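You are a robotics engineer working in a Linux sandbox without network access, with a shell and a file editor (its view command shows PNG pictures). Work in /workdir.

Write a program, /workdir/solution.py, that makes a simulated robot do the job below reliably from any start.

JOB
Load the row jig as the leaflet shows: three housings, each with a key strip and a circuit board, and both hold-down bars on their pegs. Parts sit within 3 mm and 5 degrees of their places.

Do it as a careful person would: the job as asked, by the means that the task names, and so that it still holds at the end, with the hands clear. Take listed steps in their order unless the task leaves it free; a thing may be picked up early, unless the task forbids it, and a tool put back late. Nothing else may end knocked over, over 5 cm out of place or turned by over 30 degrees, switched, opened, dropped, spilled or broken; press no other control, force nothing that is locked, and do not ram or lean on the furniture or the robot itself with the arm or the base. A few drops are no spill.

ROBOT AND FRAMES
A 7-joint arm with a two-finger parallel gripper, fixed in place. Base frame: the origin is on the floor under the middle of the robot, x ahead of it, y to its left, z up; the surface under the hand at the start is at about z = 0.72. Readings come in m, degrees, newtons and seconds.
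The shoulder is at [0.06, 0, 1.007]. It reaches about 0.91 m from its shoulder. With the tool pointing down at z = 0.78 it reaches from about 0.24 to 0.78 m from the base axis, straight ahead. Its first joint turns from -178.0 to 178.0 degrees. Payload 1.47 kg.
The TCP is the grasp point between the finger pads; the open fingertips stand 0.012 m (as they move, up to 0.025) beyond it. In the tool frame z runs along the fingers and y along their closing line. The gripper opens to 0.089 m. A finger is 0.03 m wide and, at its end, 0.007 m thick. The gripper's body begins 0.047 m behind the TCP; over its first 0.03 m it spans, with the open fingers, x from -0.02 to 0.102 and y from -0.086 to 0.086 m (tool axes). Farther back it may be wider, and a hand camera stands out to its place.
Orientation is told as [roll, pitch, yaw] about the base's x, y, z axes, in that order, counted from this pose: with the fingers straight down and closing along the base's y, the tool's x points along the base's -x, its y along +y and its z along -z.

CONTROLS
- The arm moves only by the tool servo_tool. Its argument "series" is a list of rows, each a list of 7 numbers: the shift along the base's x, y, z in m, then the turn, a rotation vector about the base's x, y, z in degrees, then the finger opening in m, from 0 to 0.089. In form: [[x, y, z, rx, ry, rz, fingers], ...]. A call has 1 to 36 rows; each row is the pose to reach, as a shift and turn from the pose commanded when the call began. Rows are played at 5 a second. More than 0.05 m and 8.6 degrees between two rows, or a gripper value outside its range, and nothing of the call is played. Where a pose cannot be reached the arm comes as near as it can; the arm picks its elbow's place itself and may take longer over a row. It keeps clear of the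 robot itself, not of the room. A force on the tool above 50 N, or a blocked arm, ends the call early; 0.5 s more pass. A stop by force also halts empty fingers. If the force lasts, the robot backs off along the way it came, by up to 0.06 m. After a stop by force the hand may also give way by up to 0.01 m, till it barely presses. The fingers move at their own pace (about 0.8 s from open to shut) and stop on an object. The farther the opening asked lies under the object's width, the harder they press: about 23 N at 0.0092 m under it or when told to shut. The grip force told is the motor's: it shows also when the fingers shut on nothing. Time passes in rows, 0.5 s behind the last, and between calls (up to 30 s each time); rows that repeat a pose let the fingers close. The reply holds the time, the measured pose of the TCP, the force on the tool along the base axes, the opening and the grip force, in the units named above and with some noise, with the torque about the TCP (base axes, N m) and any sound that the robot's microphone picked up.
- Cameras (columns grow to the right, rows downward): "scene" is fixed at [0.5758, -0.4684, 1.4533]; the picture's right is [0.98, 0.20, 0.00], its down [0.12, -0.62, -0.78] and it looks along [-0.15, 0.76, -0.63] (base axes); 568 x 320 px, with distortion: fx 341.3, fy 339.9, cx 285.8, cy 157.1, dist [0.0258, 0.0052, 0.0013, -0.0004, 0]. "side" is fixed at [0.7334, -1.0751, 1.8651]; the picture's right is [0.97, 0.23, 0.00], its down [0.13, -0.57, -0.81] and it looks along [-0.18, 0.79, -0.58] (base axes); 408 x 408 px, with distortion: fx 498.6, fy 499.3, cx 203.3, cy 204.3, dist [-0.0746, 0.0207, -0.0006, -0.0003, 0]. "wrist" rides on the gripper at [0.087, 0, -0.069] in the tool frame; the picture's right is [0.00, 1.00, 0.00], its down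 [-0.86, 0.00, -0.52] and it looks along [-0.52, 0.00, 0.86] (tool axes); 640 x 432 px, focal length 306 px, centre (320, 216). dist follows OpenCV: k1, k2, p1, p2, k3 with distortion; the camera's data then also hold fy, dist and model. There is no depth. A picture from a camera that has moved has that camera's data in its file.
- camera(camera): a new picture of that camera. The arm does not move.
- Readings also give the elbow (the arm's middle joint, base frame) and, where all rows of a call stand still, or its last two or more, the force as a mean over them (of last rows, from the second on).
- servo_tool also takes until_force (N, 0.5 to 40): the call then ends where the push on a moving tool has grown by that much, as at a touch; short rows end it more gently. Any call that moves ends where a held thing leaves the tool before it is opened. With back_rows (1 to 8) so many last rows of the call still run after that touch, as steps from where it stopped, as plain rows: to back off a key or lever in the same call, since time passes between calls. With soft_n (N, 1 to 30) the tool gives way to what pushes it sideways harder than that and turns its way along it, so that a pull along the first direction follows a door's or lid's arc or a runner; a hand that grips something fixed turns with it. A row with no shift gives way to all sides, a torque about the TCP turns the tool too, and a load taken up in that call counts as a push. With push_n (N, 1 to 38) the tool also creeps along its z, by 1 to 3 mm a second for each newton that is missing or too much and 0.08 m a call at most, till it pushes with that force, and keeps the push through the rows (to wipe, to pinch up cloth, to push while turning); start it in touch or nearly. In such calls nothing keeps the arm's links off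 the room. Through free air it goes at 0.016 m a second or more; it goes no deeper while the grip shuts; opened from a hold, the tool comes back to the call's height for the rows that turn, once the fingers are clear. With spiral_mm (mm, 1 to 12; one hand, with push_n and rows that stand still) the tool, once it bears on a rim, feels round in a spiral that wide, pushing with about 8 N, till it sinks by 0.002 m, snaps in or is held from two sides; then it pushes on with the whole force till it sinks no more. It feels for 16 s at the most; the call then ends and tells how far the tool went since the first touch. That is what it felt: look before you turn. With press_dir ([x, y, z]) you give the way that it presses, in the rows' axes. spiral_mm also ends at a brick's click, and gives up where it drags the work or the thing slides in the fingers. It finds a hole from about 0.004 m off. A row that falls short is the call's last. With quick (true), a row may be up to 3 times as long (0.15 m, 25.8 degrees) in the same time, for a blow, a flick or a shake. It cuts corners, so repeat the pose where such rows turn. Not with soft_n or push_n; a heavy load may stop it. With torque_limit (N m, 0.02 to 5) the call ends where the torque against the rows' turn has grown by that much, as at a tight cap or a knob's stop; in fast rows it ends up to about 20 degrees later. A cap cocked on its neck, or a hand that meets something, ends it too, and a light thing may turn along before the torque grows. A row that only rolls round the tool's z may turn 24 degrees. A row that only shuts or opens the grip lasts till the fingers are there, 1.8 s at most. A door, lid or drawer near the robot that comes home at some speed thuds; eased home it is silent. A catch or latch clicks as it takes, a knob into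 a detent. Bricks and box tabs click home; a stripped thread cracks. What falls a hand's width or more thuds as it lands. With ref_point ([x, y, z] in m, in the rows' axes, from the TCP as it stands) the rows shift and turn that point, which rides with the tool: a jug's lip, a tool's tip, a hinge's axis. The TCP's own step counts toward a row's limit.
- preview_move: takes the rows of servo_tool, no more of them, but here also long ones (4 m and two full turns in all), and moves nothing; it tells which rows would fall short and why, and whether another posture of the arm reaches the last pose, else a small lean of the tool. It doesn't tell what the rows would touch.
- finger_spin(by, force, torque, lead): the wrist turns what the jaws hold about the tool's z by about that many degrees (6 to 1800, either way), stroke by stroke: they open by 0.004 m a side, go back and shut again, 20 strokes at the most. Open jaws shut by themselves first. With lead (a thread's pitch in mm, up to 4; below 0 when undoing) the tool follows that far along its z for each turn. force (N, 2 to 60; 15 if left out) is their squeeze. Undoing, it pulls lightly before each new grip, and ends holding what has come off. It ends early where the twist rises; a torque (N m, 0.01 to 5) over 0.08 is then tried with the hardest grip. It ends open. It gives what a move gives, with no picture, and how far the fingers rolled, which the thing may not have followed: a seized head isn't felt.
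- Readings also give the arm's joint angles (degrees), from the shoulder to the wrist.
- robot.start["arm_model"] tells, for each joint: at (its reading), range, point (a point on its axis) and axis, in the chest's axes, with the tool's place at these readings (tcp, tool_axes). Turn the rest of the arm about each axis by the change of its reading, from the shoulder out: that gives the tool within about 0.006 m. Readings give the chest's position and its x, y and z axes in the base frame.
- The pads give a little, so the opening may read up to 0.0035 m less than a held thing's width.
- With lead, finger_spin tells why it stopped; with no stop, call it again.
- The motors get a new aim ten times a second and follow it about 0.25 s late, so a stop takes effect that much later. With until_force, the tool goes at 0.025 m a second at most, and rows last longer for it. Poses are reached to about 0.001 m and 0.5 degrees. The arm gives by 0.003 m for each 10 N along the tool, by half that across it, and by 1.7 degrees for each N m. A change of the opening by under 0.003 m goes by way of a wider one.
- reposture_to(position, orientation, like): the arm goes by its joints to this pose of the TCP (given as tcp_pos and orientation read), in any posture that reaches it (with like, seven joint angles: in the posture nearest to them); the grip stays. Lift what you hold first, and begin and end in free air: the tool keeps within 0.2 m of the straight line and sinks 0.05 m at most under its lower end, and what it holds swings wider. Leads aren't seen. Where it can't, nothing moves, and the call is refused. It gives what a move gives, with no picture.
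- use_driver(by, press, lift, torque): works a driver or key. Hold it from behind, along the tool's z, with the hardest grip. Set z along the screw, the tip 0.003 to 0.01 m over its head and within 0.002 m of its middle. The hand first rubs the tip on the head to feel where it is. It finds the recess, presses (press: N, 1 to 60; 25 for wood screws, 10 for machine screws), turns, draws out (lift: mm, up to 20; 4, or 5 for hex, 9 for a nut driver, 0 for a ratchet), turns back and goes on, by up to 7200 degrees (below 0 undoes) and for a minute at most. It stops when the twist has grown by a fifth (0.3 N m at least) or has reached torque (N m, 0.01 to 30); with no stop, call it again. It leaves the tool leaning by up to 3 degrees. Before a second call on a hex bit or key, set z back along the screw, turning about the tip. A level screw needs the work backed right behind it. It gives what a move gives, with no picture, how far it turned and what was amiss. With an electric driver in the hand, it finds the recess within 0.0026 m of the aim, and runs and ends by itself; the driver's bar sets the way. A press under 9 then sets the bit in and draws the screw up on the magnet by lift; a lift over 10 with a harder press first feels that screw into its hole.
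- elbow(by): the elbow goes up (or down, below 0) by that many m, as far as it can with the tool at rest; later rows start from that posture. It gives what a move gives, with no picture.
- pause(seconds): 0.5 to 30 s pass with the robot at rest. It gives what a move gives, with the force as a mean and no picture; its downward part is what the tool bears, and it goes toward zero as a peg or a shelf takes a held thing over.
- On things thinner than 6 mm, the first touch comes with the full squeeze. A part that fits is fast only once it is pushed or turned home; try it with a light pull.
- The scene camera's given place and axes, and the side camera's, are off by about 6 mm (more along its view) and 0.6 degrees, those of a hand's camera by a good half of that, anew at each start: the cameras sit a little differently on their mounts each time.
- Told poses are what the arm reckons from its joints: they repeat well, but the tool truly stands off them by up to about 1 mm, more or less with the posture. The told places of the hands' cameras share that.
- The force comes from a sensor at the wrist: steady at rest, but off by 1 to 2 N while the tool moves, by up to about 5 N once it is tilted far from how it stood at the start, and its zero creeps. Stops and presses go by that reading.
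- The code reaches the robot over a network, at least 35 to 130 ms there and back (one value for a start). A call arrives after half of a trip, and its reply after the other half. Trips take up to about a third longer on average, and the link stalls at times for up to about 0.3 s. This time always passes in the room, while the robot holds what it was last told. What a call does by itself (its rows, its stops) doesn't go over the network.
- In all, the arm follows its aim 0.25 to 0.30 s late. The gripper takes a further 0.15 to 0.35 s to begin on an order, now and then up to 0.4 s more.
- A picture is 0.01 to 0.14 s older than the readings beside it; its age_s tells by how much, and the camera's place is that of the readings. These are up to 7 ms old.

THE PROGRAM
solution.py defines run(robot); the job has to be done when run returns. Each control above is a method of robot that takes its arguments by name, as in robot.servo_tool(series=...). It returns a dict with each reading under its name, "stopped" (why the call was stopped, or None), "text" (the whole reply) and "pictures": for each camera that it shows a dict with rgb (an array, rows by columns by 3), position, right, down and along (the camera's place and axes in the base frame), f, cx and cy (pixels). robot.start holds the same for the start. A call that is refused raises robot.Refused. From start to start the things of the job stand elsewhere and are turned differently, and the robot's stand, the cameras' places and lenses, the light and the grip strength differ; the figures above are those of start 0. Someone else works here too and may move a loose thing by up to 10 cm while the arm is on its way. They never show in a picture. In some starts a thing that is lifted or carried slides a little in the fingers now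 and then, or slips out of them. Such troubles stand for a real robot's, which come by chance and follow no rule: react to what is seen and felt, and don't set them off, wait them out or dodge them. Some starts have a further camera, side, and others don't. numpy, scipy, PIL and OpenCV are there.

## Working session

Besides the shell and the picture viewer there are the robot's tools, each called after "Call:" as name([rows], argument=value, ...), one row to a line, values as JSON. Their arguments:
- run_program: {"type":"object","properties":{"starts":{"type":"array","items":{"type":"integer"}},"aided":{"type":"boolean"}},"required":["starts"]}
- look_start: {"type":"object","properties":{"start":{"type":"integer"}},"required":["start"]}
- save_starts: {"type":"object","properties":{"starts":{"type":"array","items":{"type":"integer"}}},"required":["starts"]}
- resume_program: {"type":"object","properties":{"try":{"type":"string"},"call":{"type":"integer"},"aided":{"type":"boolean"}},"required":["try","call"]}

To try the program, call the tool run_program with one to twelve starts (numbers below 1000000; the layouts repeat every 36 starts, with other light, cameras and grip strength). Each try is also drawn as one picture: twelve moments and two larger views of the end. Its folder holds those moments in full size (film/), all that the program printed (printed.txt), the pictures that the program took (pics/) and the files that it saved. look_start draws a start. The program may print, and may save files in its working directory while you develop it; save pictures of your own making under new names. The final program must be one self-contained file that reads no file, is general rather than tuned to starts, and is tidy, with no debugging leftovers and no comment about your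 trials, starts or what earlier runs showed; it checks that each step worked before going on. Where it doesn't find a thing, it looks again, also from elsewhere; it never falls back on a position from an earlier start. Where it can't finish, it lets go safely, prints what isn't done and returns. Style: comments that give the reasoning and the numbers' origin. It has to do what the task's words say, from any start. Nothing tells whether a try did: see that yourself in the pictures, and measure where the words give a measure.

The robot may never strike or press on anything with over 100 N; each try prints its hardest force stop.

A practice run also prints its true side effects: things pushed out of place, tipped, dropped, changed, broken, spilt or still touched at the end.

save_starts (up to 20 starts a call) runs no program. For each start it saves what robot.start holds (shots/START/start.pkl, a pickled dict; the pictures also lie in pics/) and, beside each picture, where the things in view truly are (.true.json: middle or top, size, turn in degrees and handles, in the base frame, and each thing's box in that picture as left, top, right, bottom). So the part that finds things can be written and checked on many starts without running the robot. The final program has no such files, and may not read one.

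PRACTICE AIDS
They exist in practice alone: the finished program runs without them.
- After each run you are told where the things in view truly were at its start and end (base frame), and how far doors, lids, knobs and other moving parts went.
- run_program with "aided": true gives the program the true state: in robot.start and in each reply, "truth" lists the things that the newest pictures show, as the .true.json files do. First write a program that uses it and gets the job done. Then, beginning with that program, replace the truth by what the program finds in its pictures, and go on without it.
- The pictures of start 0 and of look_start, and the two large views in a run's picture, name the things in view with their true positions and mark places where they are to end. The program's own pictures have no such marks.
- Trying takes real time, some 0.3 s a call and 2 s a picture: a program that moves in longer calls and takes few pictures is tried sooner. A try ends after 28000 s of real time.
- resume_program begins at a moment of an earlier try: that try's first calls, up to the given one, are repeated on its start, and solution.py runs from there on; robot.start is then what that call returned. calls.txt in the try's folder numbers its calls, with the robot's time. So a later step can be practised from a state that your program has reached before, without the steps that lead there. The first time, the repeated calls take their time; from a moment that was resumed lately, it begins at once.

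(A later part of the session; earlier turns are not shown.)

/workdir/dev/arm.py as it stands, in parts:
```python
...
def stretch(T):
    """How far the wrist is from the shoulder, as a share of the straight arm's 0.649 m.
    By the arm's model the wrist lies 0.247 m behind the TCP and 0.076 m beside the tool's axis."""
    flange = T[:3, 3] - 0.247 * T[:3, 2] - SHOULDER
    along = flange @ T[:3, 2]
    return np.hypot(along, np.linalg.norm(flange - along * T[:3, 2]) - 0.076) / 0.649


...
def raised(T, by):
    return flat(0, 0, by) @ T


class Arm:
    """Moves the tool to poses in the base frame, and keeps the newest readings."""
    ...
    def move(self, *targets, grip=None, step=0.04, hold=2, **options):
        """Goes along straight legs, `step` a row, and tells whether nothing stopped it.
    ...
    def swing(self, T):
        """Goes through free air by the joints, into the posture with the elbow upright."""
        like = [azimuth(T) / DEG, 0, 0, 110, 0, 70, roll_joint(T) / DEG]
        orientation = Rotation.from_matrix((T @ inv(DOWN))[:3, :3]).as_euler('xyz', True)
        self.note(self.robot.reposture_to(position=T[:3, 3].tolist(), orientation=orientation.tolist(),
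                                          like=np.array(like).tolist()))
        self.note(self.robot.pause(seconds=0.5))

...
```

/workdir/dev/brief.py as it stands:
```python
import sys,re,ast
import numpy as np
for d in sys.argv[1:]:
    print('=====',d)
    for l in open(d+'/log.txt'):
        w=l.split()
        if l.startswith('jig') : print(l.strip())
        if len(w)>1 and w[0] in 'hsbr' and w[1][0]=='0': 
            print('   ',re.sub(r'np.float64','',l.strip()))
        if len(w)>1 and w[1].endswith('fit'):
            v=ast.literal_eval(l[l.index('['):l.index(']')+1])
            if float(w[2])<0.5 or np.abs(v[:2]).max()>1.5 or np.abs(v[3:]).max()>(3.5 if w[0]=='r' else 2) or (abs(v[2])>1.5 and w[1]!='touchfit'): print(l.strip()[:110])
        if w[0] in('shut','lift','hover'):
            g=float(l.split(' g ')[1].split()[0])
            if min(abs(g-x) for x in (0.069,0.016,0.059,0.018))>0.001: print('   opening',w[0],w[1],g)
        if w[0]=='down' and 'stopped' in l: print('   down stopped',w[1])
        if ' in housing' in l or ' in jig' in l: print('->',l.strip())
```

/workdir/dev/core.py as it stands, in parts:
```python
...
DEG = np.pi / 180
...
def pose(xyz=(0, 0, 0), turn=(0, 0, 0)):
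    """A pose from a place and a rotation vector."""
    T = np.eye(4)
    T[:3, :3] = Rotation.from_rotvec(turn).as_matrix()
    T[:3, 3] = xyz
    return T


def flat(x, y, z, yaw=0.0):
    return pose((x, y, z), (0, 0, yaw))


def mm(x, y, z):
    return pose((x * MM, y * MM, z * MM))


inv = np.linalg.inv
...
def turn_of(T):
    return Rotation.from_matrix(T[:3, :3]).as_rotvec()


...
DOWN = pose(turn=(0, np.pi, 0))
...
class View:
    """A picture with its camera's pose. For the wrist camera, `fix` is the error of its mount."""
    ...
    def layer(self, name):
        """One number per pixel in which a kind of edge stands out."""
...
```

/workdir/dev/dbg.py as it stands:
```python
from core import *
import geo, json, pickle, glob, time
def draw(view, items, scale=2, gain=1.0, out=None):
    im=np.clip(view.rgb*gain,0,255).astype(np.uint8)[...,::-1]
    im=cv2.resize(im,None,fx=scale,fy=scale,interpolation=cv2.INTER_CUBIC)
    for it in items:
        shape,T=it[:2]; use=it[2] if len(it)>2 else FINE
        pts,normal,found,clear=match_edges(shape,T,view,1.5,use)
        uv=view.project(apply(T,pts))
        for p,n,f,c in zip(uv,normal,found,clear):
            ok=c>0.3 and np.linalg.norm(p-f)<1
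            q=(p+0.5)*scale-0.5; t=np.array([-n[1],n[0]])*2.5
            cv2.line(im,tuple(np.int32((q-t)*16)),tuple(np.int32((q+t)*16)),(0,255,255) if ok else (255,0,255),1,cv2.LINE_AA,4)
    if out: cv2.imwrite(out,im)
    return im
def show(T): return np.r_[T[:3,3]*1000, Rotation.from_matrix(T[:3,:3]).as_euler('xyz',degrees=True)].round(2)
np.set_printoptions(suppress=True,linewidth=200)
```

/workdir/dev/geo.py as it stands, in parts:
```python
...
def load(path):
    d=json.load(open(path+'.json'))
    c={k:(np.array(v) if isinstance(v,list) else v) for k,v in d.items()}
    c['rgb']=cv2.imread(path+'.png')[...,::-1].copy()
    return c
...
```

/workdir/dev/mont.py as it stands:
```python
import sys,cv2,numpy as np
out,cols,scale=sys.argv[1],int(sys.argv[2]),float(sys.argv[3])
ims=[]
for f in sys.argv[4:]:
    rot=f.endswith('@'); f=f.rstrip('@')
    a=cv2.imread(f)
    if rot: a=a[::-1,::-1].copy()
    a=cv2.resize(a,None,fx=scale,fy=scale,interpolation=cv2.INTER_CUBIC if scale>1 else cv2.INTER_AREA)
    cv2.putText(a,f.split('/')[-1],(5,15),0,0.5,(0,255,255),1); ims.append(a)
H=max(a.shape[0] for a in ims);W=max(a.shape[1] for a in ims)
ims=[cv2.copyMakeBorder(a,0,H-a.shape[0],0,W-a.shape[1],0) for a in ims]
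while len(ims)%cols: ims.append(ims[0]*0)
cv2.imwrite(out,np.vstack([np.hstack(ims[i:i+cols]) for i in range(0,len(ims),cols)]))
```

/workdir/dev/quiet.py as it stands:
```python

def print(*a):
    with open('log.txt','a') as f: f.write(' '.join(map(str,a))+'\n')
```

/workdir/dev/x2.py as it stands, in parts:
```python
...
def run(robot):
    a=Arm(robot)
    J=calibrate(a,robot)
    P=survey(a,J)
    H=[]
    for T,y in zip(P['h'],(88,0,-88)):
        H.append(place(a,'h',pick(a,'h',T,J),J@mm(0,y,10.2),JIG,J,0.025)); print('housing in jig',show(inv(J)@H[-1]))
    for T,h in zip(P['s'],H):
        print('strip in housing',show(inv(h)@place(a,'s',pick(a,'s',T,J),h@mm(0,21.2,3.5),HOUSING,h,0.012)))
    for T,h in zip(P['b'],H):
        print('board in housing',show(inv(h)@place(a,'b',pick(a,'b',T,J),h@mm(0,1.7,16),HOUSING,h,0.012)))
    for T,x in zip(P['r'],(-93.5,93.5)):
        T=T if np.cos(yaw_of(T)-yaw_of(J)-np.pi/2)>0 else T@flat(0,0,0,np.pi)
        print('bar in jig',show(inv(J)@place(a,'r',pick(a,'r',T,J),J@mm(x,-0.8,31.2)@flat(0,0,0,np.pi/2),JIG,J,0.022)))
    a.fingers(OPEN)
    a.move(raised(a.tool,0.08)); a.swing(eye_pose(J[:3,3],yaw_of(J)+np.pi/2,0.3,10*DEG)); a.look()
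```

View /workdir/view/a.png

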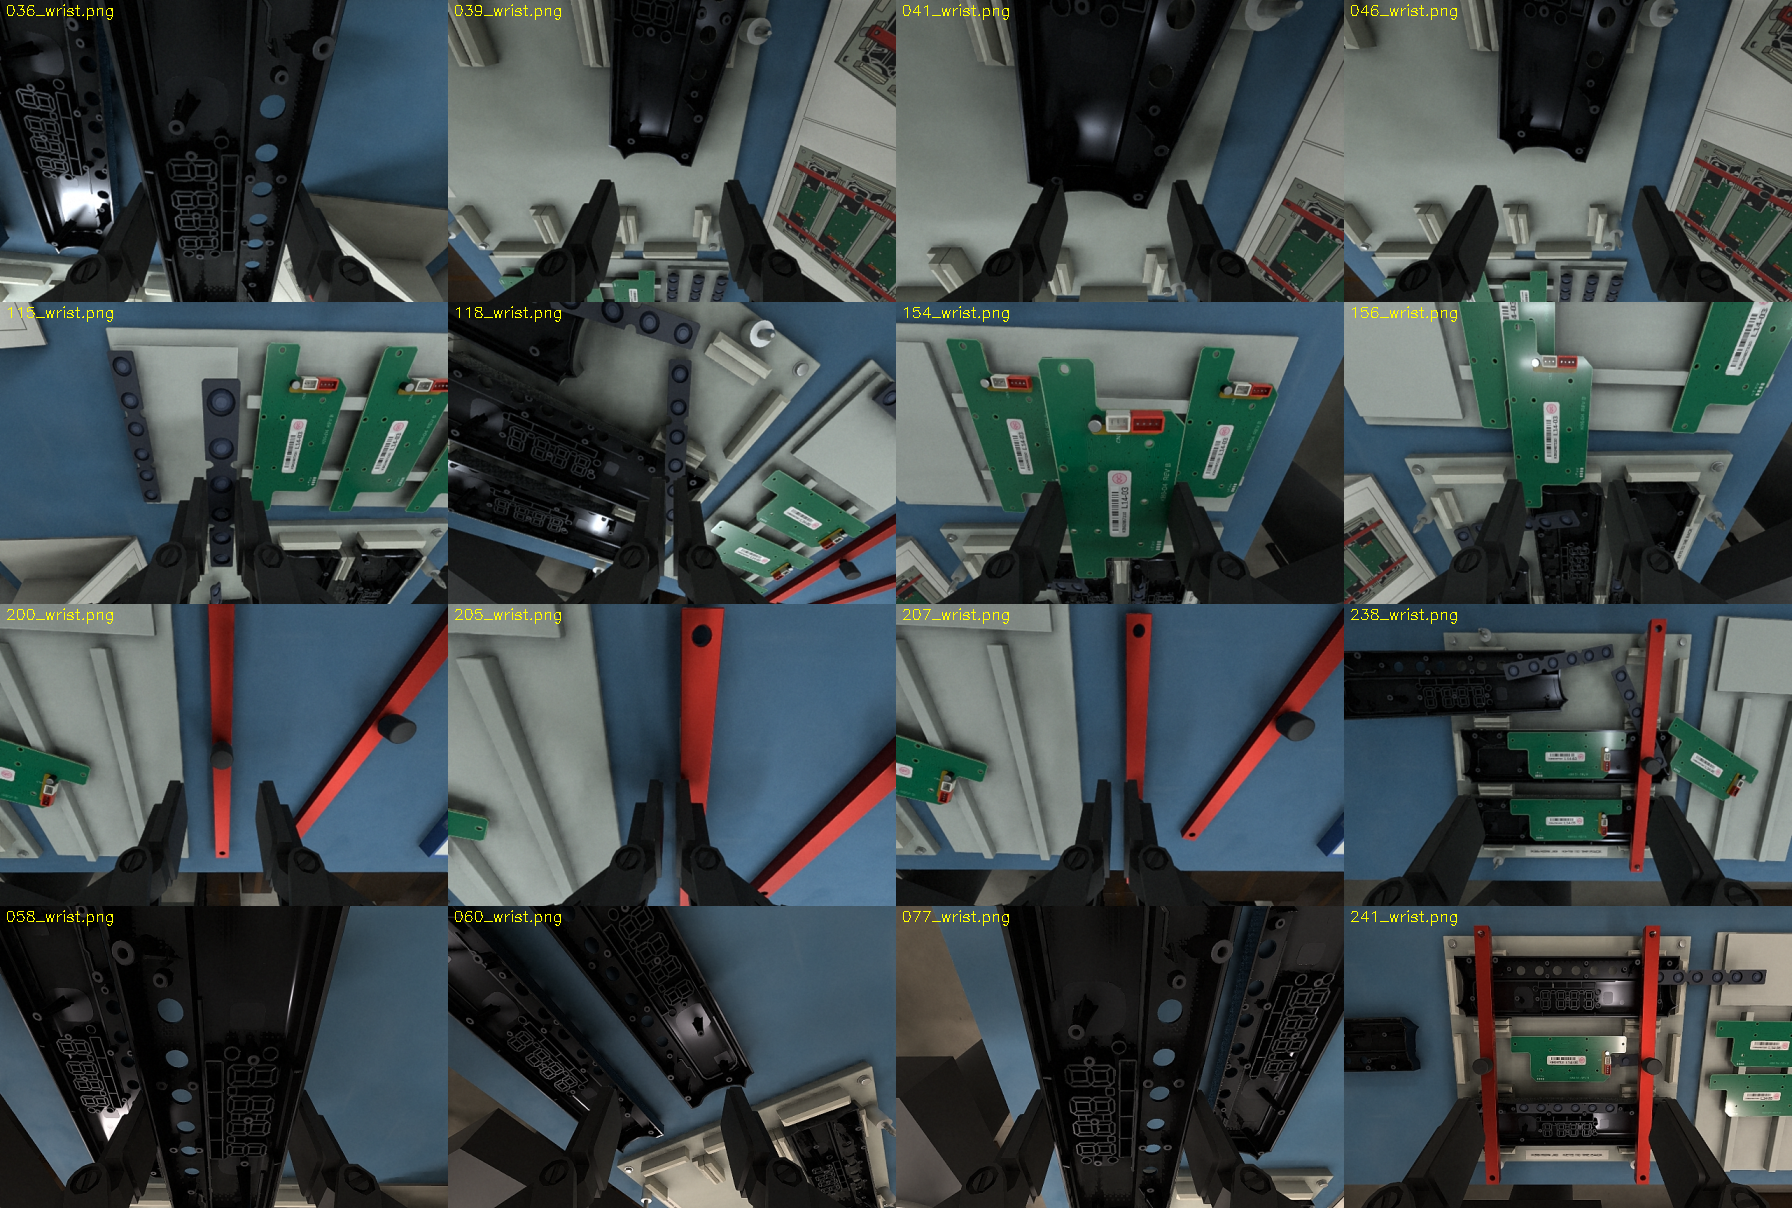

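```bash
cd /workdir/dev; cat core.py arm.py > lib.py; cat > t4.py <<'E'
from lib import *
import json,glob
for i in range(36):
    th={}
    for f in glob.glob(f'../shots/{i}/pics/*.true.json'):
        for t in json.load(open(f))['things']: th[(t['name'],tuple(t['centre']))]=t
    for (n,c),t in th.items():
        k=[k for k in('housing','strip','bar') if k in n]
        if not k: continue
        k=k[0]; T=flat(c[0],c[1],{'housing':0.742,'strip':0.757,'bar':0.757}[k],(t['yaw']+(90 if k=='bar' else 0))*DEG)
        if stretch(T@DOWN)<0.985: continue
        out=[]
        for off,roll in {'housing':((0,0),(40,0),(40,5),(60,0),(100,0)),'strip':((0,0),(45,0),(45,4),(0,8)),'bar':((0,0),(0,5))}[k]:
            for p in range(0,60):
                if min(stretch(T@mm(a*off,0,0)@pose(turn=(0,b*p*DEG,0))@pose(turn=(c_*roll*DEG,0,0))@DOWN) for a in(1,-1) for b in (1,-1) for c_ in(1,-1))<0.99: break
            out.append((off,roll,p))
        print(i,k,round(stretch(T@DOWN),3),out)
E
python3 t4.py; grep -h "^down" ../runs/010_start8/log.txt | cut -c1-170 | sed -n '3p;6p;10,11p'
```

```text
0 housing 0.997 [(0, 0, 2), (40, 0, 0), (40, 5, 0), (60, 0, 0), (100, 0, 0)]
0 strip 1.02 [(0, 0, 17), (45, 0, 6), (45, 4, 0), (0, 8, 0)]
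1 housing 1.02 [(0, 0, 8), (40, 0, 0), (40, 5, 0), (60, 0, 0), (100, 0, 0)]
1 strip 1.017 [(0, 0, 14), (45, 0, 3), (45, 4, 0), (0, 8, 0)]
2 housing 1.071 [(0, 0, 40), (40, 0, 25), (40, 5, 10), (60, 0, 19), (100, 0, 9)]
2 strip 1.001 [(0, 0, 5), (45, 0, 0), (45, 4, 0), (0, 8, 0)]
9 housing 1.158 [(0, 0, 39), (40, 0, 24), (40, 5, 20), (60, 0, 18), (100, 0, 8)]
9 strip 0.996 [(0, 0, 3), (45, 0, 0), (45, 4, 0), (0, 8, 0)]
10 housing 1.116 [(0, 0, 23), (40, 0, 11), (40, 5, 10), (60, 0, 6), (100, 0, 0)]
15 housing 1.034 [(0, 0, 8), (40, 0, 0), (40, 5, 0), (60, 0, 0), (100, 0, 0)]
18 housing 1.009 [(0, 0, 22), (40, 0, 10), (40, 5, 0), (60, 0, 6), (100, 0, 0)]
24 strip 1.015 [(0, 0, 12), (45, 0, 1), (45, 4, 0), (0, 8, 0)]
24 bar 1.067 [(0, 0, 33), (0, 5, 18)]
26 strip 0.986 [(0, 0, 0), (45, 0, 0), (45, 4, 0), (0, 8, 0)]
26 housing 1.012 [(0, 0, 8), (40, 0, 0), (40, 5, 0), (60, 0, 0), (100, 0, 0)]
26 strip 1.035 [(0, 0, 23), (45, 0, 11), (45, 4, 0), (0, 8, 0)]
26 bar 0.987 [(0, 0, 0), (0, 5, 0)]
29 housing 1.173 [(0, 0, 59), (40, 0, 40), (40, 5, 31), (60, 0, 32), (100, 0, 20)]
29 strip 0.989 [(0, 0, 0), (45, 0, 0), (45, 4, 0), (0, 8, 0)]
29 bar 1.024 [(0, 0, 8), (0, 5, 3)]
30 strip 1.006 [(0, 0, 6), (45, 0, 0), (45, 4, 0), (0, 8, 0)]
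32 strip 1.002 [(0, 0, 6), (45, 0, 0), (45, 4, 0), (0, 8, 0)]
32 strip 1.051 [(0, 0, 35), (45, 0, 21), (45, 4, 6), (0, 8, 6)]
32 bar 0.991 [(0, 0, 1), (0, 5, 0)]
34 housing 1.053 [(0, 0, 23), (40, 0, 13), (40, 5, 2), (60, 0, 8), (100, 0, 0)]
down 91.8 [0.3025, 0.633, 0.7437] [0.0, -0.1, -78.7] F [-0.5, 0.0, 0.4] [0.02, -0.06, 0.01] g 0.0815 0.0 J [65.2, 57.9, 6.3, 66.5, -6.5, 56.1, -29.1] None
down 154.9 [0.7286, 0.194, 0.762] [-0.1, 0.0, 136.6] F [-0.2, -0.2, 0.4] [0.04, -0.03, 0.0] g 0.0249 0.1 J [24.7, 62.2, -16.1, 57.0, 16.1, 62.7, 52.8] None
down 239.1 [0.7611, -0.0499, 0.7569] [0.0, 0.1, -123.5] F [0.1, -0.5, 0.0] [0.07, 0.01, 0.0] g 0.04 0.1 J [4.2, 65.1, -17.1, 52.6, 17.3, 64.4, -67.4] None
down 262.8 [0.6843, -0.0227, 0.7573] [0.0, 0.2, -134.6] F [-0.3, -0.2, 0.4] [0.03, -0.04, 0.0] g 0.0395 0.1 J [15.4, 47.4, -22.5, 87.2, 21.9, 49.7, -60.2] None
```

```bash
cd /workdir/dev; sed -i "s/^KINDS=.*/KINDS={'h':(HOUSING,0.070,0.0025,0.082),'s':(STRIP,0.016,0.0015,0.025),'b':(BOARD,0.058,-0.007,0.067),'r':(BAR,0.018,0.0115,0.04)}/" x2.py; sed -i "s/HOUSING,h,0.012)/HOUSING,h,0.016)/" x2.py; cat core.py arm.py quiet.py x1.py x2.py > ../solution.py
```

```text
(no output)
```

Call:
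run_program(starts=[3,7,6])

```text
start 3: the program ran to its end; ended at 254 s after 202 calls; force stops 0; side effects: none; picture: runs/011_start3/film.png
truly, at the start (base frame, m): control panel housing middle [0.078, 0.494, 0.735], turned -40.0 degrees; rubber key strip middle [0.624, 0.243, 0.735], turned -45.0 degrees; display circuit board middle [0.472, 0.094, 0.738], turned -47.0 degrees; control panel housing middle [0.166, 0.579, 0.735], turned -52.0 degrees; rubber key strip middle [0.649, 0.265, 0.735], turned -46.0 degrees; display circuit board middle [0.528, 0.149, 0.738], turned -44.0 degrees; control panel housing middle [0.256, 0.654, 0.735], turned -45.0 degrees; rubber key strip middle [0.675, 0.287, 0.735], turned -45.0 degrees; display circuit board middle [0.584, 0.203, 0.738], turned -46.0 degrees; hold-down bar middle [0.647, 0.111, 0.735], turned -44.0 degrees; hold-down bar middle [0.699, 0.09, 0.735], turned -42.0 degrees; leaflet middle [0.576, 0.593, 0.853], turned -46.0 degrees; foam parts rest middle [0.564, 0.182, 0.727], turned -46.0 degrees
truly, at the end (base frame, m): control panel housing middle [0.327, 0.299, 0.745], turned -45.0 degrees; rubber key strip middle [0.4, 0.373, 0.752], turned -44.0 degrees; display circuit board middle [0.389, 0.363, 0.756], turned -45.0 degrees; control panel housing middle [0.4, 0.372, 0.751], turned -45.0 degrees; rubber key strip middle [0.467, 0.439, 0.737], turned -45.0 degrees; display circuit board middle [0.468, 0.427, 0.755], turned -51.0 degrees; control panel housing middle [0.453, 0.424, 0.745], turned -45.0 degrees; rubber key strip middle [0.342, 0.314, 0.737], turned -45.0 degrees; display circuit board middle [0.329, 0.302, 0.75], turned -45.0 degrees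; hold-down bar middle [0.454, 0.294, 0.775], turned -45.0 degrees; hold-down bar middle [0.322, 0.426, 0.775], turned -45.0 degrees; leaflet middle [0.576, 0.593, 0.853], turned -46.0 degrees; foam parts rest middle [0.564, 0.182, 0.727], turned -46.0 degrees
truly, parts that move: mailer left inner wall turns from 90 (shut) to 0 (open) degrees: 0 at the start, 0 to 0 on the way, 0 at the end

start 7: the program ran to its end; ended at 267 s after 209 calls; force stops 0; side effects: none; picture: runs/011_start7/film.png
truly, at the start (base frame, m): control panel housing middle [0.065, 0.426, 0.735], turned -40.0 degrees; rubber key strip middle [0.64, 0.173, 0.735], turned -44.0 degrees; display circuit board middle [0.49, 0.022, 0.738], turned -46.0 degrees; control panel housing middle [0.155, 0.516, 0.735], turned -44.0 degrees; rubber key strip middle [0.665, 0.195, 0.735], turned -46.0 degrees; display circuit board middle [0.546, 0.077, 0.738], turned -44.0 degrees; control panel housing middle [0.27, 0.577, 0.735], turned 121.0 degrees; rubber key strip middle [0.69, 0.218, 0.735], turned -45.0 degrees; display circuit board middle [0.601, 0.133, 0.738], turned -46.0 degrees; hold-down bar middle [0.666, 0.029, 0.735], turned -44.0 degrees; hold-down bar middle [0.741, -0.016, 0.735], turned 125.0 degrees; foam parts rest middle [0.581, 0.112, 0.727], turned -45.0 degrees
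truly, at the end (base frame, m): control panel housing middle [0.327, 0.229, 0.745], turned -45.0 degrees; rubber key strip middle [0.405, 0.306, 0.737], turned -45.0 degrees; display circuit board middle [0.39, 0.292, 0.747], turned -44.0 degrees; control panel housing middle [0.452, 0.353, 0.745], turned -45.0 degrees; rubber key strip middle [0.467, 0.368, 0.737], turned -45.0 degrees; display circuit board middle [0.452, 0.356, 0.747], turned -46.0 degrees; control panel housing middle [0.39, 0.29, 0.745], turned -45.0 degrees; rubber key strip middle [0.343, 0.244, 0.737], turned -45.0 degrees; display circuit board middle [0.329, 0.232, 0.747], turned -45.0 degrees; hold-down bar middle [0.455, 0.224, 0.765], turned -45.0 degrees; hold-down bar middle [0.322, 0.356, 0.765], turned 135.0 degrees; leaflet middle [0.6, 0.501, 0.853], turned -45.0 degrees; foam parts rest middle [0.581, 0.112, 0.727], turned -45.0 degrees
truly, parts that move: mailer left inner wall turns from 90 (shut) to 0 (open) degrees: 0 at the start, 0 to 0 on the way, 0 at the end; mailer left wall top turns from 90 (shut) to 0 (open) degrees: 0 at the start, 0 to 0 on the way, 0 at the end

start 6: the program ran to its end; ended at 263 s after 207 calls; force stops 0; side effects: none; picture: runs/011_start6/film.png
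truly, at the start (base frame, m): control panel housing middle [0.338, 0.243, 0.735], turned -91.0 degrees; rubber key strip middle [0.509, -0.334, 0.735], turned -90.0 degrees; display circuit board middle [0.297, -0.333, 0.738], turned -91.0 degrees; control panel housing middle [0.435, 0.262, 0.735], turned 91.0 degrees; rubber key strip middle [0.542, -0.336, 0.735], turned -91.0 degrees; display circuit board middle [0.374, -0.334, 0.738], turned -89.0 degrees; control panel housing middle [0.573, 0.242, 0.735], turned -79.0 degrees; rubber key strip middle [0.576, -0.338, 0.735], turned -90.0 degrees; display circuit board middle [0.453, -0.334, 0.738], turned -91.0 degrees; hold-down bar middle [0.424, -0.444, 0.735], turned -90.0 degrees; hold-down bar middle [0.452, -0.545, 0.735], turned 94.0 degrees; foam parts rest middle [0.424, -0.335, 0.727], turned -90.0 degrees; leaflet middle [0.725, -0.141, 0.853], turned -89.0 degrees
truly, at the end (base frame, m): control panel housing middle [0.343, -0.07, 0.745], turned -90.0 degrees; rubber key strip middle [0.451, -0.07, 0.741], turned -90.0 degrees; display circuit board middle [0.432, -0.069, 0.75], turned -90.0 degrees; control panel housing middle [0.431, -0.07, 0.745], turned -90.0 degrees; rubber key strip middle [0.54, -0.07, 0.737], turned -90.0 degrees; display circuit board middle [0.52, -0.07, 0.747], turned -90.0 degrees; control panel housing middle [0.519, -0.07, 0.745], turned -90.0 degrees; rubber key strip middle [0.365, -0.07, 0.737], turned -90.0 degrees; display circuit board middle [0.345, -0.068, 0.747], turned -89.0 degrees; hold-down bar middle [0.431, 0.024, 0.765], turned -90.0 degrees; hold-down bar middle [0.431, -0.163, 0.765], turned 90.0 degrees; leaflet middle [0.725, -0.141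, 0.853], turned -89.0 degrees; foam parts rest middle [0.424, -0.335, 0.727], turned -90.0 degrees
truly, parts that move: mailer left inner wall turns from 90 (shut) to 0 (open) degrees: 0 at the start, 0 to 0 on the way, 0 at the end
```

```bash
cd /workdir; python3 dev/brief.py runs/011_start3 runs/011_start7 runs/011_start6 | grep -v -E "^[hsbr] (touch|drop)fit 0.[012]|^    "; grep -h "touchfit" runs/011_start3/log.txt
```

```text
===== runs/011_start3
jig [389.6, 360.77, 719.92, -0.06, -0.03, -45.12] 0.8806841386418764 fix [-1.0, 2.14, 1.47, 0.39, 0.39, 0.19]
h prefit 0.34 0.88 [-3.66, -0.13, 0.13, 0.0, 0.01, -0.08]
h shutfit 0.4 0.69 [-0.21, 0.5, 0.06, 3.66, -0.25, -0.17]
h liftfit 0.49 0.7 [1.66, 0.32, -0.13, -0.69, 0.11, -0.03] held [-2.26, 0.22, 22.41, -177.01, 0.16, -179.77]
h hoverfit 0.79 0.7 [1.31, -0.33, 0.44, -2.88, -0.0, 0.16]
-> housing in jig [0.09, 88.74, 10.07, 0.43, -0.09, 0.02]
   opening hover 68.6 0.0576
h hoverfit 0.18 0.65 [-0.37, -0.04, -0.75, 1.25, -0.24, -0.9]
h endfit 0.26 0.89 [-0.7, -1.88, -1.54, -0.26, 1.91, -0.51]
-> housing in jig [-1.08, -1.76, 8.59, -0.26, 1.91, -0.46]
h hoverfit 0.26 0.7 [-0.67, -0.03, -1.03, 0.87, 1.81, 0.12]
h touchfit 0.3 0.7 [-1.71, 0.17, 7.48, -0.28, 0.46, 1.1]
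-> housing in jig [-0.77, -87.51, 9.3, 0.51, -0.24, -0.03]
-> strip in housing [0.42, 21.15, 3.83, 1.12, -0.86, 0.19]
s touchfit 0.63 0.88 [2.41, 0.52, 18.86, -0.04, -0.42, -0.09]
s endfit 0.23 1.0 [2.46, 1.21, 1.61, 0.7, -3.55, -0.34]
-> strip in housing [-1.34, 21.56, 5.12, 0.69, -3.57, -0.22]
-> strip in housing [0.34, 21.46, 4.16, 0.93, -0.69, 0.17]
   opening hover 163.8 0.0464
b hoverfit 0.06 0.78 [0.28, -0.51, -0.77, -0.08, -0.25, 0.12]
b endfit 0.1 1.0 [0.01, 0.74, 0.25, 1.13, -2.63, -2.95]
-> board in housing [1.71, 3.28, 16.37, 1.13, -2.64, -3.32]
b touchfit 0.7 0.87 [-1.91, 1.24, 15.86, 0.32, -0.64, 0.35]
b dropfit 0.31 1.0 [1.25, 1.03, 0.32, 3.32, -0.82, -0.09]
b endfit 0.33 1.0 [2.36, 1.21, -2.33, 5.01, -1.99, 0.15]
-> board in housing [3.01, 3.14, 13.47, 5.02, -2.02, 0.02]
b hoverfit 0.65 0.87 [-0.94, 0.25, -2.81, -1.0, 1.82, 0.08]
b dropfit 0.72 1.0 [1.3, 0.88, 4.24, 2.12, 0.04, -0.27]
b endfit 0.78 1.0 [1.07, 0.95, 2.09, 5.31, 1.45, 0.08]
-> board in housing [1.29, 2.94, 18.13, 5.33, 1.57, 0.14]
r hoverfit 0.9 0.46 [1.69, 0.27, 2.17, 0.43, 0.84, 0.04]
r touchfit 0.91 0.48 [2.36, 0.3, 11.47, -0.49, -2.06, -0.0]
r endfit 0.66 0.71 [6.6, 0.41, 10.28, 0.15, 0.48, 0.0]
-> bar in jig [-94.01, 5.35, 41.54, 0.14, 0.5, 89.96]
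r touchfit 0.94 0.5 [2.15, -0.33, 10.19, -0.27, -1.99, -0.23]
r dropfit 0.55 0.59 [3.05, 0.77, 1.67, 0.91, 0.12, 0.08]
r endfit 0.79 0.72 [9.8, 0.09, 10.87, 2.97, -1.6, -0.21]
-> bar in jig [93.18, 9.27, 42.14, 2.9, -1.6, 89.8]
===== runs/011_start7
jig [389.24, 290.9, 719.48, 0.01, 0.03, -45.15] 0.9080165704478047 fix [0.33, -0.84, 6.75, -0.21, 0.23, -0.0]
-> housing in jig [-0.25, 87.73, 9.56, 0.46, -0.12, -0.1]
-> housing in jig [-0.76, 0.58, 9.85, 0.2, 0.22, -0.1]
-> housing in jig [-0.39, -87.41, 9.62, 0.43, -0.09, -0.1]
-> strip in housing [-0.46, 22.7, 4.15, 1.57, -0.67, -0.37]
-> strip in housing [-0.08, 20.67, 4.11, 1.49, -1.03, 0.11]
-> strip in housing [0.23, 21.74, 4.19, 1.12, -0.81, -0.08]
b endfit 0.76 1.0 [-1.51, 1.34, 0.21, -1.9, 0.67, -0.43]
-> board in housing [-1.75, 2.89, 16.17, -1.9, 0.64, -0.82]
b touchfit 0.81 0.88 [-0.1, 2.22, 12.76, -0.03, -0.19, -0.19]
b endfit 0.78 1.0 [-1.6, 0.81, -0.24, -0.82, 0.13, 1.49]
-> board in housing [-1.4, 1.34, 15.68, -0.81, 0.2, 1.59]
b dropfit 0.87 1.0 [0.41, 1.21, 2.06, -3.08, -0.32, -0.03]
b endfit 0.77 1.0 [1.3, 1.36, 4.05, -5.12, -0.33, 0.08]
-> board in housing [1.09, 3.34, 20.41, -5.11, -0.21, 0.16]
r hoverfit 0.88 0.48 [2.55, 0.54, 1.74, -1.34, 0.24, -0.11]
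-> bar in jig [-93.64, -0.32, 31.52, -0.21, 0.14, 89.89]
r prefit 0.91 0.73 [-1.77, -0.16, 0.05, -0.01, 0.01, -0.03]
-> bar in jig [93.57, -0.42, 30.84, -1.36, 0.15, 90.0]
===== runs/011_start6
jig [430.35, -69.91, 719.81, -0.01, -0.03, -90.09] 0.9223923831096184 fix [0.53, 0.19, 2.91, 0.0, 0.04, -0.04]
-> housing in jig [0.16, 88.64, 10.17, 0.16, -0.1, -0.06]
h hoverfit 0.3 0.64 [0.87, -0.01, 0.27, -0.72, 0.32, -0.31]
h touchfit 0.38 0.65 [2.16, 0.68, 2.6, -0.3, -1.35, 0.27]
-> housing in jig [-0.1, -0.61, 10.11, 0.05, 0.06, 0.23]
-> housing in jig [-0.32, -87.03, 10.38, 0.19, -0.13, -0.02]
-> strip in housing [-0.17, 20.67, 3.98, 1.25, -0.9, -0.14]
s endfit 0.35 1.0 [1.11, -0.22, 5.79, 0.67, -1.11, 1.22]
-> strip in housing [1.06, 21.13, 9.07, 0.7, -1.12, 1.13]
-> strip in housing [0.61, 21.25, 3.66, 0.79, -0.98, -0.04]
-> board in housing [-0.64, 0.3, 15.94, 0.3, -0.13, 0.05]
b dropfit 0.87 1.0 [-0.36, -0.95, 3.1, 8.04, 0.1, 0.28]
b endfit 0.92 1.0 [-1.17, -0.97, 2.93, 8.26, -0.27, 0.21]
-> board in housing [-1.23, 1.81, 18.68, 8.28, -0.2, -0.03]
b dropfit 0.89 1.0 [-1.66, -0.13, -0.08, 0.52, -0.12, 1.05]
b endfit 0.93 1.0 [-1.55, -0.03, -0.74, -0.46, 0.11, 1.07]
-> board in housing [-1.53, 1.27, 15.3, -0.45, 0.17, 1.05]
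-> bar in jig [-93.54, -1.54, 30.45, 1.27, 0.04, 89.95]
r dropfit 0.87 0.54 [-1.39, -0.06, -1.56, -1.07, 0.32, -0.05]
r endfit 0.9 0.75 [-1.81, 0.17, -2.48, 0.27, 0.37, -0.02]
-> bar in jig [93.41, -2.57, 28.66, 0.26, 0.36, 89.98]
h touchfit 0.83 0.7 [0.3, 0.68, -0.18, 0.07, -0.11, 0.07]
h touchfit 0.11 0.63 [-0.76, -0.72, 15.36, 0.5, -1.59, -1.13]
h touchfit 0.3 0.7 [-1.71, 0.17, 7.48, -0.28, 0.46, 1.1]
s touchfit 0.59 0.88 [0.15, 1.08, 15.78, 0.04, -0.14, 0.25]
s touchfit 0.63 0.88 [2.41, 0.52, 18.86, -0.04, -0.42, -0.09]
s touchfit 0.62 0.88 [-0.44, 1.44, 14.36, 0.08, -0.4, 0.12]
b touchfit 0.05 0.78 [0.88, -0.29, 18.72, 0.41, -0.12, 0.38]
b touchfit 0.7 0.87 [-1.91, 1.24, 15.86, 0.32, -0.64, 0.35]
b touchfit 0.75 0.87 [-0.11, 0.93, 7.22, 1.24, -0.01, -0.25]
r touchfit 0.91 0.48 [2.36, 0.3, 11.47, -0.49, -2.06, -0.0]
r touchfit 0.94 0.5 [2.15, -0.33, 10.19, -0.27, -1.99, -0.23]
```

```bash
cd /workdir; G=($(ls runs/011_start6/pics/*_wrist.png)); H=($(ls runs/011_start7/pics/*_wrist.png)); K=($(ls runs/011_start3/pics/*_wrist.png)); python3 dev/mont.py view/a.png 3 1 ${G[40]} ${G[41]} ${G[42]} ${H[68]} ${H[69]} ${H[70]} ${G[18]} ${K[25]} ${K[8]}; grep -E "^s (touch|drop|hover)" runs/011_start6/log.txt;  grep -E "^b (touch|drop)" runs/011_start7/log.txt
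```

```text
s hoverfit 0.63 0.89 [-0.0, -0.27, 0.36, -0.18, -0.24, 0.03]
s touchfit 0.61 0.89 [0.01, -0.37, 15.42, 0.24, -0.29, -0.03]
s dropfit 0.55 1.0 [0.08, -0.55, 0.24, -0.43, -0.61, -0.16]
s hoverfit 0.62 0.89 [0.35, -0.33, 0.24, -0.01, -0.29, 0.06]
s touchfit 0.61 0.89 [0.07, -0.2, 15.83, -0.04, -0.24, -0.09]
s dropfit 0.26 1.0 [1.36, -0.25, 4.7, 0.35, -0.99, 0.91]
s hoverfit 0.62 0.89 [0.22, -0.06, 0.69, 0.05, -0.33, 0.03]
s touchfit 0.62 0.89 [0.86, -0.05, 14.73, 0.06, -0.22, 0.16]
s dropfit 0.58 1.0 [0.88, 0.33, -0.48, -0.25, -0.57, 0.03]
b touchfit 0.78 0.91 [-0.36, 0.81, 11.8, 0.04, -0.07, -0.04]
b dropfit 0.82 1.0 [-1.12, 1.07, 0.6, -0.62, 0.48, -0.41]
b touchfit 0.81 0.88 [-0.1, 2.22, 12.76, -0.03, -0.19, -0.19]
b dropfit 0.79 1.0 [-0.63, 0.72, 0.43, -0.81, 0.09, 1.43]
b touchfit 0.84 0.92 [0.13, 1.03, 11.36, 0.64, 0.05, -0.11]
b dropfit 0.87 1.0 [0.41, 1.21, 2.06, -3.08, -0.32, -0.03]
```

View /workdir/view/a.png

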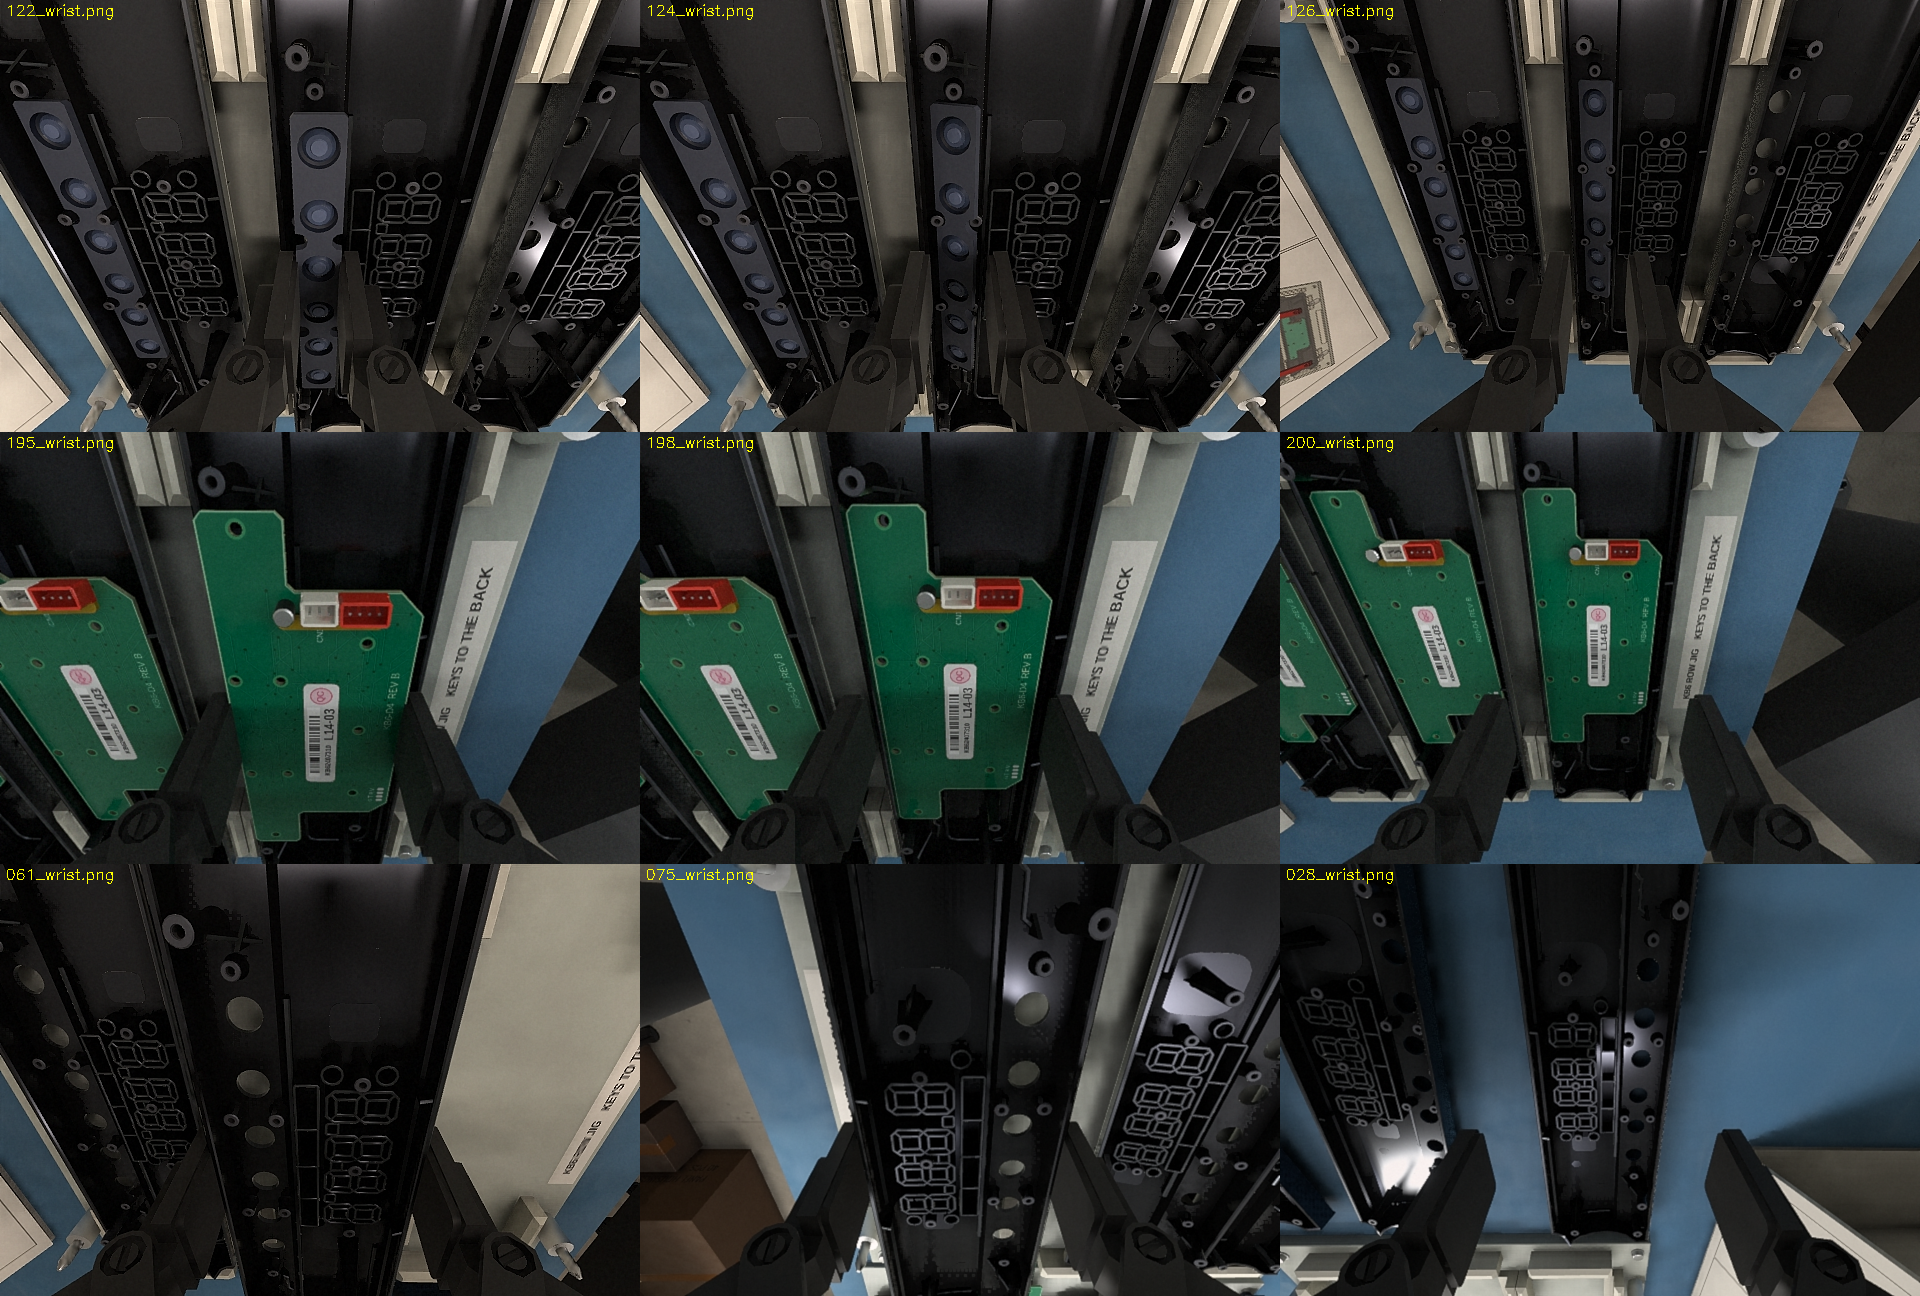

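```bash
cd /workdir/dev; cat > x4.py <<'E'
def run(robot):
    a=Arm(robot); rng=np.random.default_rng(0)
    base=flat(0.45,-0.07,0.80,np.pi/2)@DOWN
    a.swing(raised(base,0.08))
    def err(T):
        d=(a.tool[:3,3]-T[:3,3])*1000; r=turn_of(a.tool@inv(T))/DEG
        return np.r_[d,r]
    for mode in ('int','dither','diag'):
        E=[]
        for n in range(8):
            T=flat(*rng.uniform(-0.09,0.09,1),0,0)@base
            a.move(flat(0,-0.08,0.03)@T,raised(T,0.03),raised(T,0.012))
            T=flat(*rng.normal(0,0.001,2),0)@T@pose(turn=rng.normal(0,0.4*DEG,3))
            e=[]
            for i in range(4):
                if mode=='int': a.move(T,hold=1)
                if mode=='dither': a.move(raised(T,0.008),T,hold=1)
                if mode=='diag': a.move(flat(0,0.004,0.008)@T@pose(turn=(1.5*DEG,0,1.5*DEG)),T,hold=1)
                e.append(err(T))
            T2=raised(T,-0.008); a.move(T2,step=0.004,hold=1); e.append(err(T2))
            E.append(e)
        print(mode); print(np.sqrt((np.array(E)**2).mean(0)).round(2)); print(np.abs(E).max(0).round(2)[-2:])
E
cat core.py arm.py x4.py > ../solution.py
```

```text
(no output)
```

Call:
run_program(starts=[11])

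```text
start 11: the program ran to its end; ended at 207 s after 146 calls; force stops 0; side effects: none; picture: runs/012_start11/film.png
truly, at the start (base frame, m): control panel housing middle [0.316, 0.264, 0.735], turned -97.0 degrees; rubber key strip middle [0.505, -0.331, 0.735], turned -89.0 degrees; display circuit board middle [0.292, -0.332, 0.738], turned -91.0 degrees; control panel housing middle [0.434, 0.239, 0.735], turned -92.0 degrees; rubber key strip middle [0.538, -0.333, 0.735], turned -90.0 degrees; display circuit board middle [0.37, -0.332, 0.738], turned -89.0 degrees; control panel housing middle [0.535, 0.263, 0.735], turned 93.0 degrees; rubber key strip middle [0.572, -0.335, 0.735], turned -90.0 degrees; display circuit board middle [0.448, -0.332, 0.738], turned -91.0 degrees; hold-down bar middle [0.415, -0.479, 0.735], turned -80.0 degrees; hold-down bar middle [0.413, -0.562, 0.735], turned 92.0 degrees; foam parts rest middle [0.42, -0.333, 0.727], turned -90.0 degrees
truly, at the end (base frame, m): control panel housing middle [0.316, 0.264, 0.735], turned -97.0 degrees; rubber key strip middle [0.505, -0.331, 0.735], turned -89.0 degrees; display circuit board middle [0.292, -0.332, 0.738], turned -91.0 degrees; control panel housing middle [0.434, 0.239, 0.735], turned -92.0 degrees; rubber key strip middle [0.538, -0.333, 0.735], turned -90.0 degrees; display circuit board middle [0.37, -0.332, 0.738], turned -89.0 degrees; control panel housing middle [0.535, 0.263, 0.735], turned 93.0 degrees; rubber key strip middle [0.572, -0.335, 0.735], turned -90.0 degrees; display circuit board middle [0.448, -0.332, 0.738], turned -91.0 degrees; hold-down bar middle [0.415, -0.479, 0.735], turned -80.0 degrees; hold-down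 bar middle [0.413, -0.562, 0.735], turned 92.0 degrees; leaflet middle [0.729, -0.07, 0.853], turned -90.0 degrees; foam parts rest middle [0.42, -0.333, 0.727], turned -90.0 degrees
int
[[0.51 0.28 0.41 0.09 0.11 0.19]
 [0.5  0.27 0.38 0.13 0.16 0.23]
 [0.5  0.3  0.46 0.16 0.14 0.21]
 [0.46 0.22 0.28 0.12 0.21 0.13]
 [0.39 0.45 0.47 0.17 0.25 0.2 ]]
[[0.89 0.53 0.6  0.22 0.42 0.24]
 [0.82 0.82 0.8  0.32 0.39 0.4 ]]
dither
[[0.47 0.27 0.23 0.2  0.14 0.12]
 [0.35 0.42 0.49 0.16 0.21 0.19]
 [0.3  0.53 0.33 0.2  0.23 0.26]
 [0.3  0.53 0.39 0.16 0.2  0.26]
 [0.4  0.53 0.34 0.14 0.16 0.14]]
[[0.63 0.94 0.8  0.24 0.51 0.46]
 [0.65 1.22 0.7  0.24 0.28 0.24]]
diag
[[0.37 0.48 0.43 0.18 0.19 0.1 ]
 [0.26 0.33 0.4  0.2  0.3  0.14]
 [0.26 0.37 0.39 0.17 0.22 0.21]
 [0.35 0.42 0.58 0.17 0.19 0.24]
 [0.41 0.39 0.42 0.18 0.25 0.19]]
[[0.64 0.78 1.   0.27 0.29 0.55]
 [0.93 0.93 0.9  0.33 0.51 0.45]]
```

```bash
cd /workdir/dev; cat > t5.py <<'E'
from dbg import *
import sys
rows=[]
for p,sl in (('010_start5/pics/238',np.s_[20:250,150:640]),('010_start6/pics/241',np.s_[60:330,150:640]),('010_start4/pics/%s'%sorted(glob.glob('../runs/010_start4/pics/*wrist.png'))[-1][-13:-10],np.s_[20:250,150:640]),('010_start8/pics/%s'%sorted(glob.glob('../runs/010_start8/pics/*wrist.png'))[-1][-13:-10],np.s_[200:400,150:640])):
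    v=View(geo.load('../runs/'+p+'_wrist'))
    r,g,b=np.moveaxis(cv2.GaussianBlur(v.rgb,(0,0),0.7),2,0); t=r+g+b+40
    L=[v.layer('light'), 128+4*300*(b-g)/t, 128+6*300*((b-g)-np.maximum(g-r,0)*1.0)/t]
    rows.append(np.hstack([v.rgb[sl][...,::-1]]+[np.dstack([l[sl]]*3) for l in L]))
cv2.imwrite('../view/a.png',np.clip(np.vstack(rows),0,255).astype(np.uint8))
E
python3 t5.py
```

```text
(no output)
```

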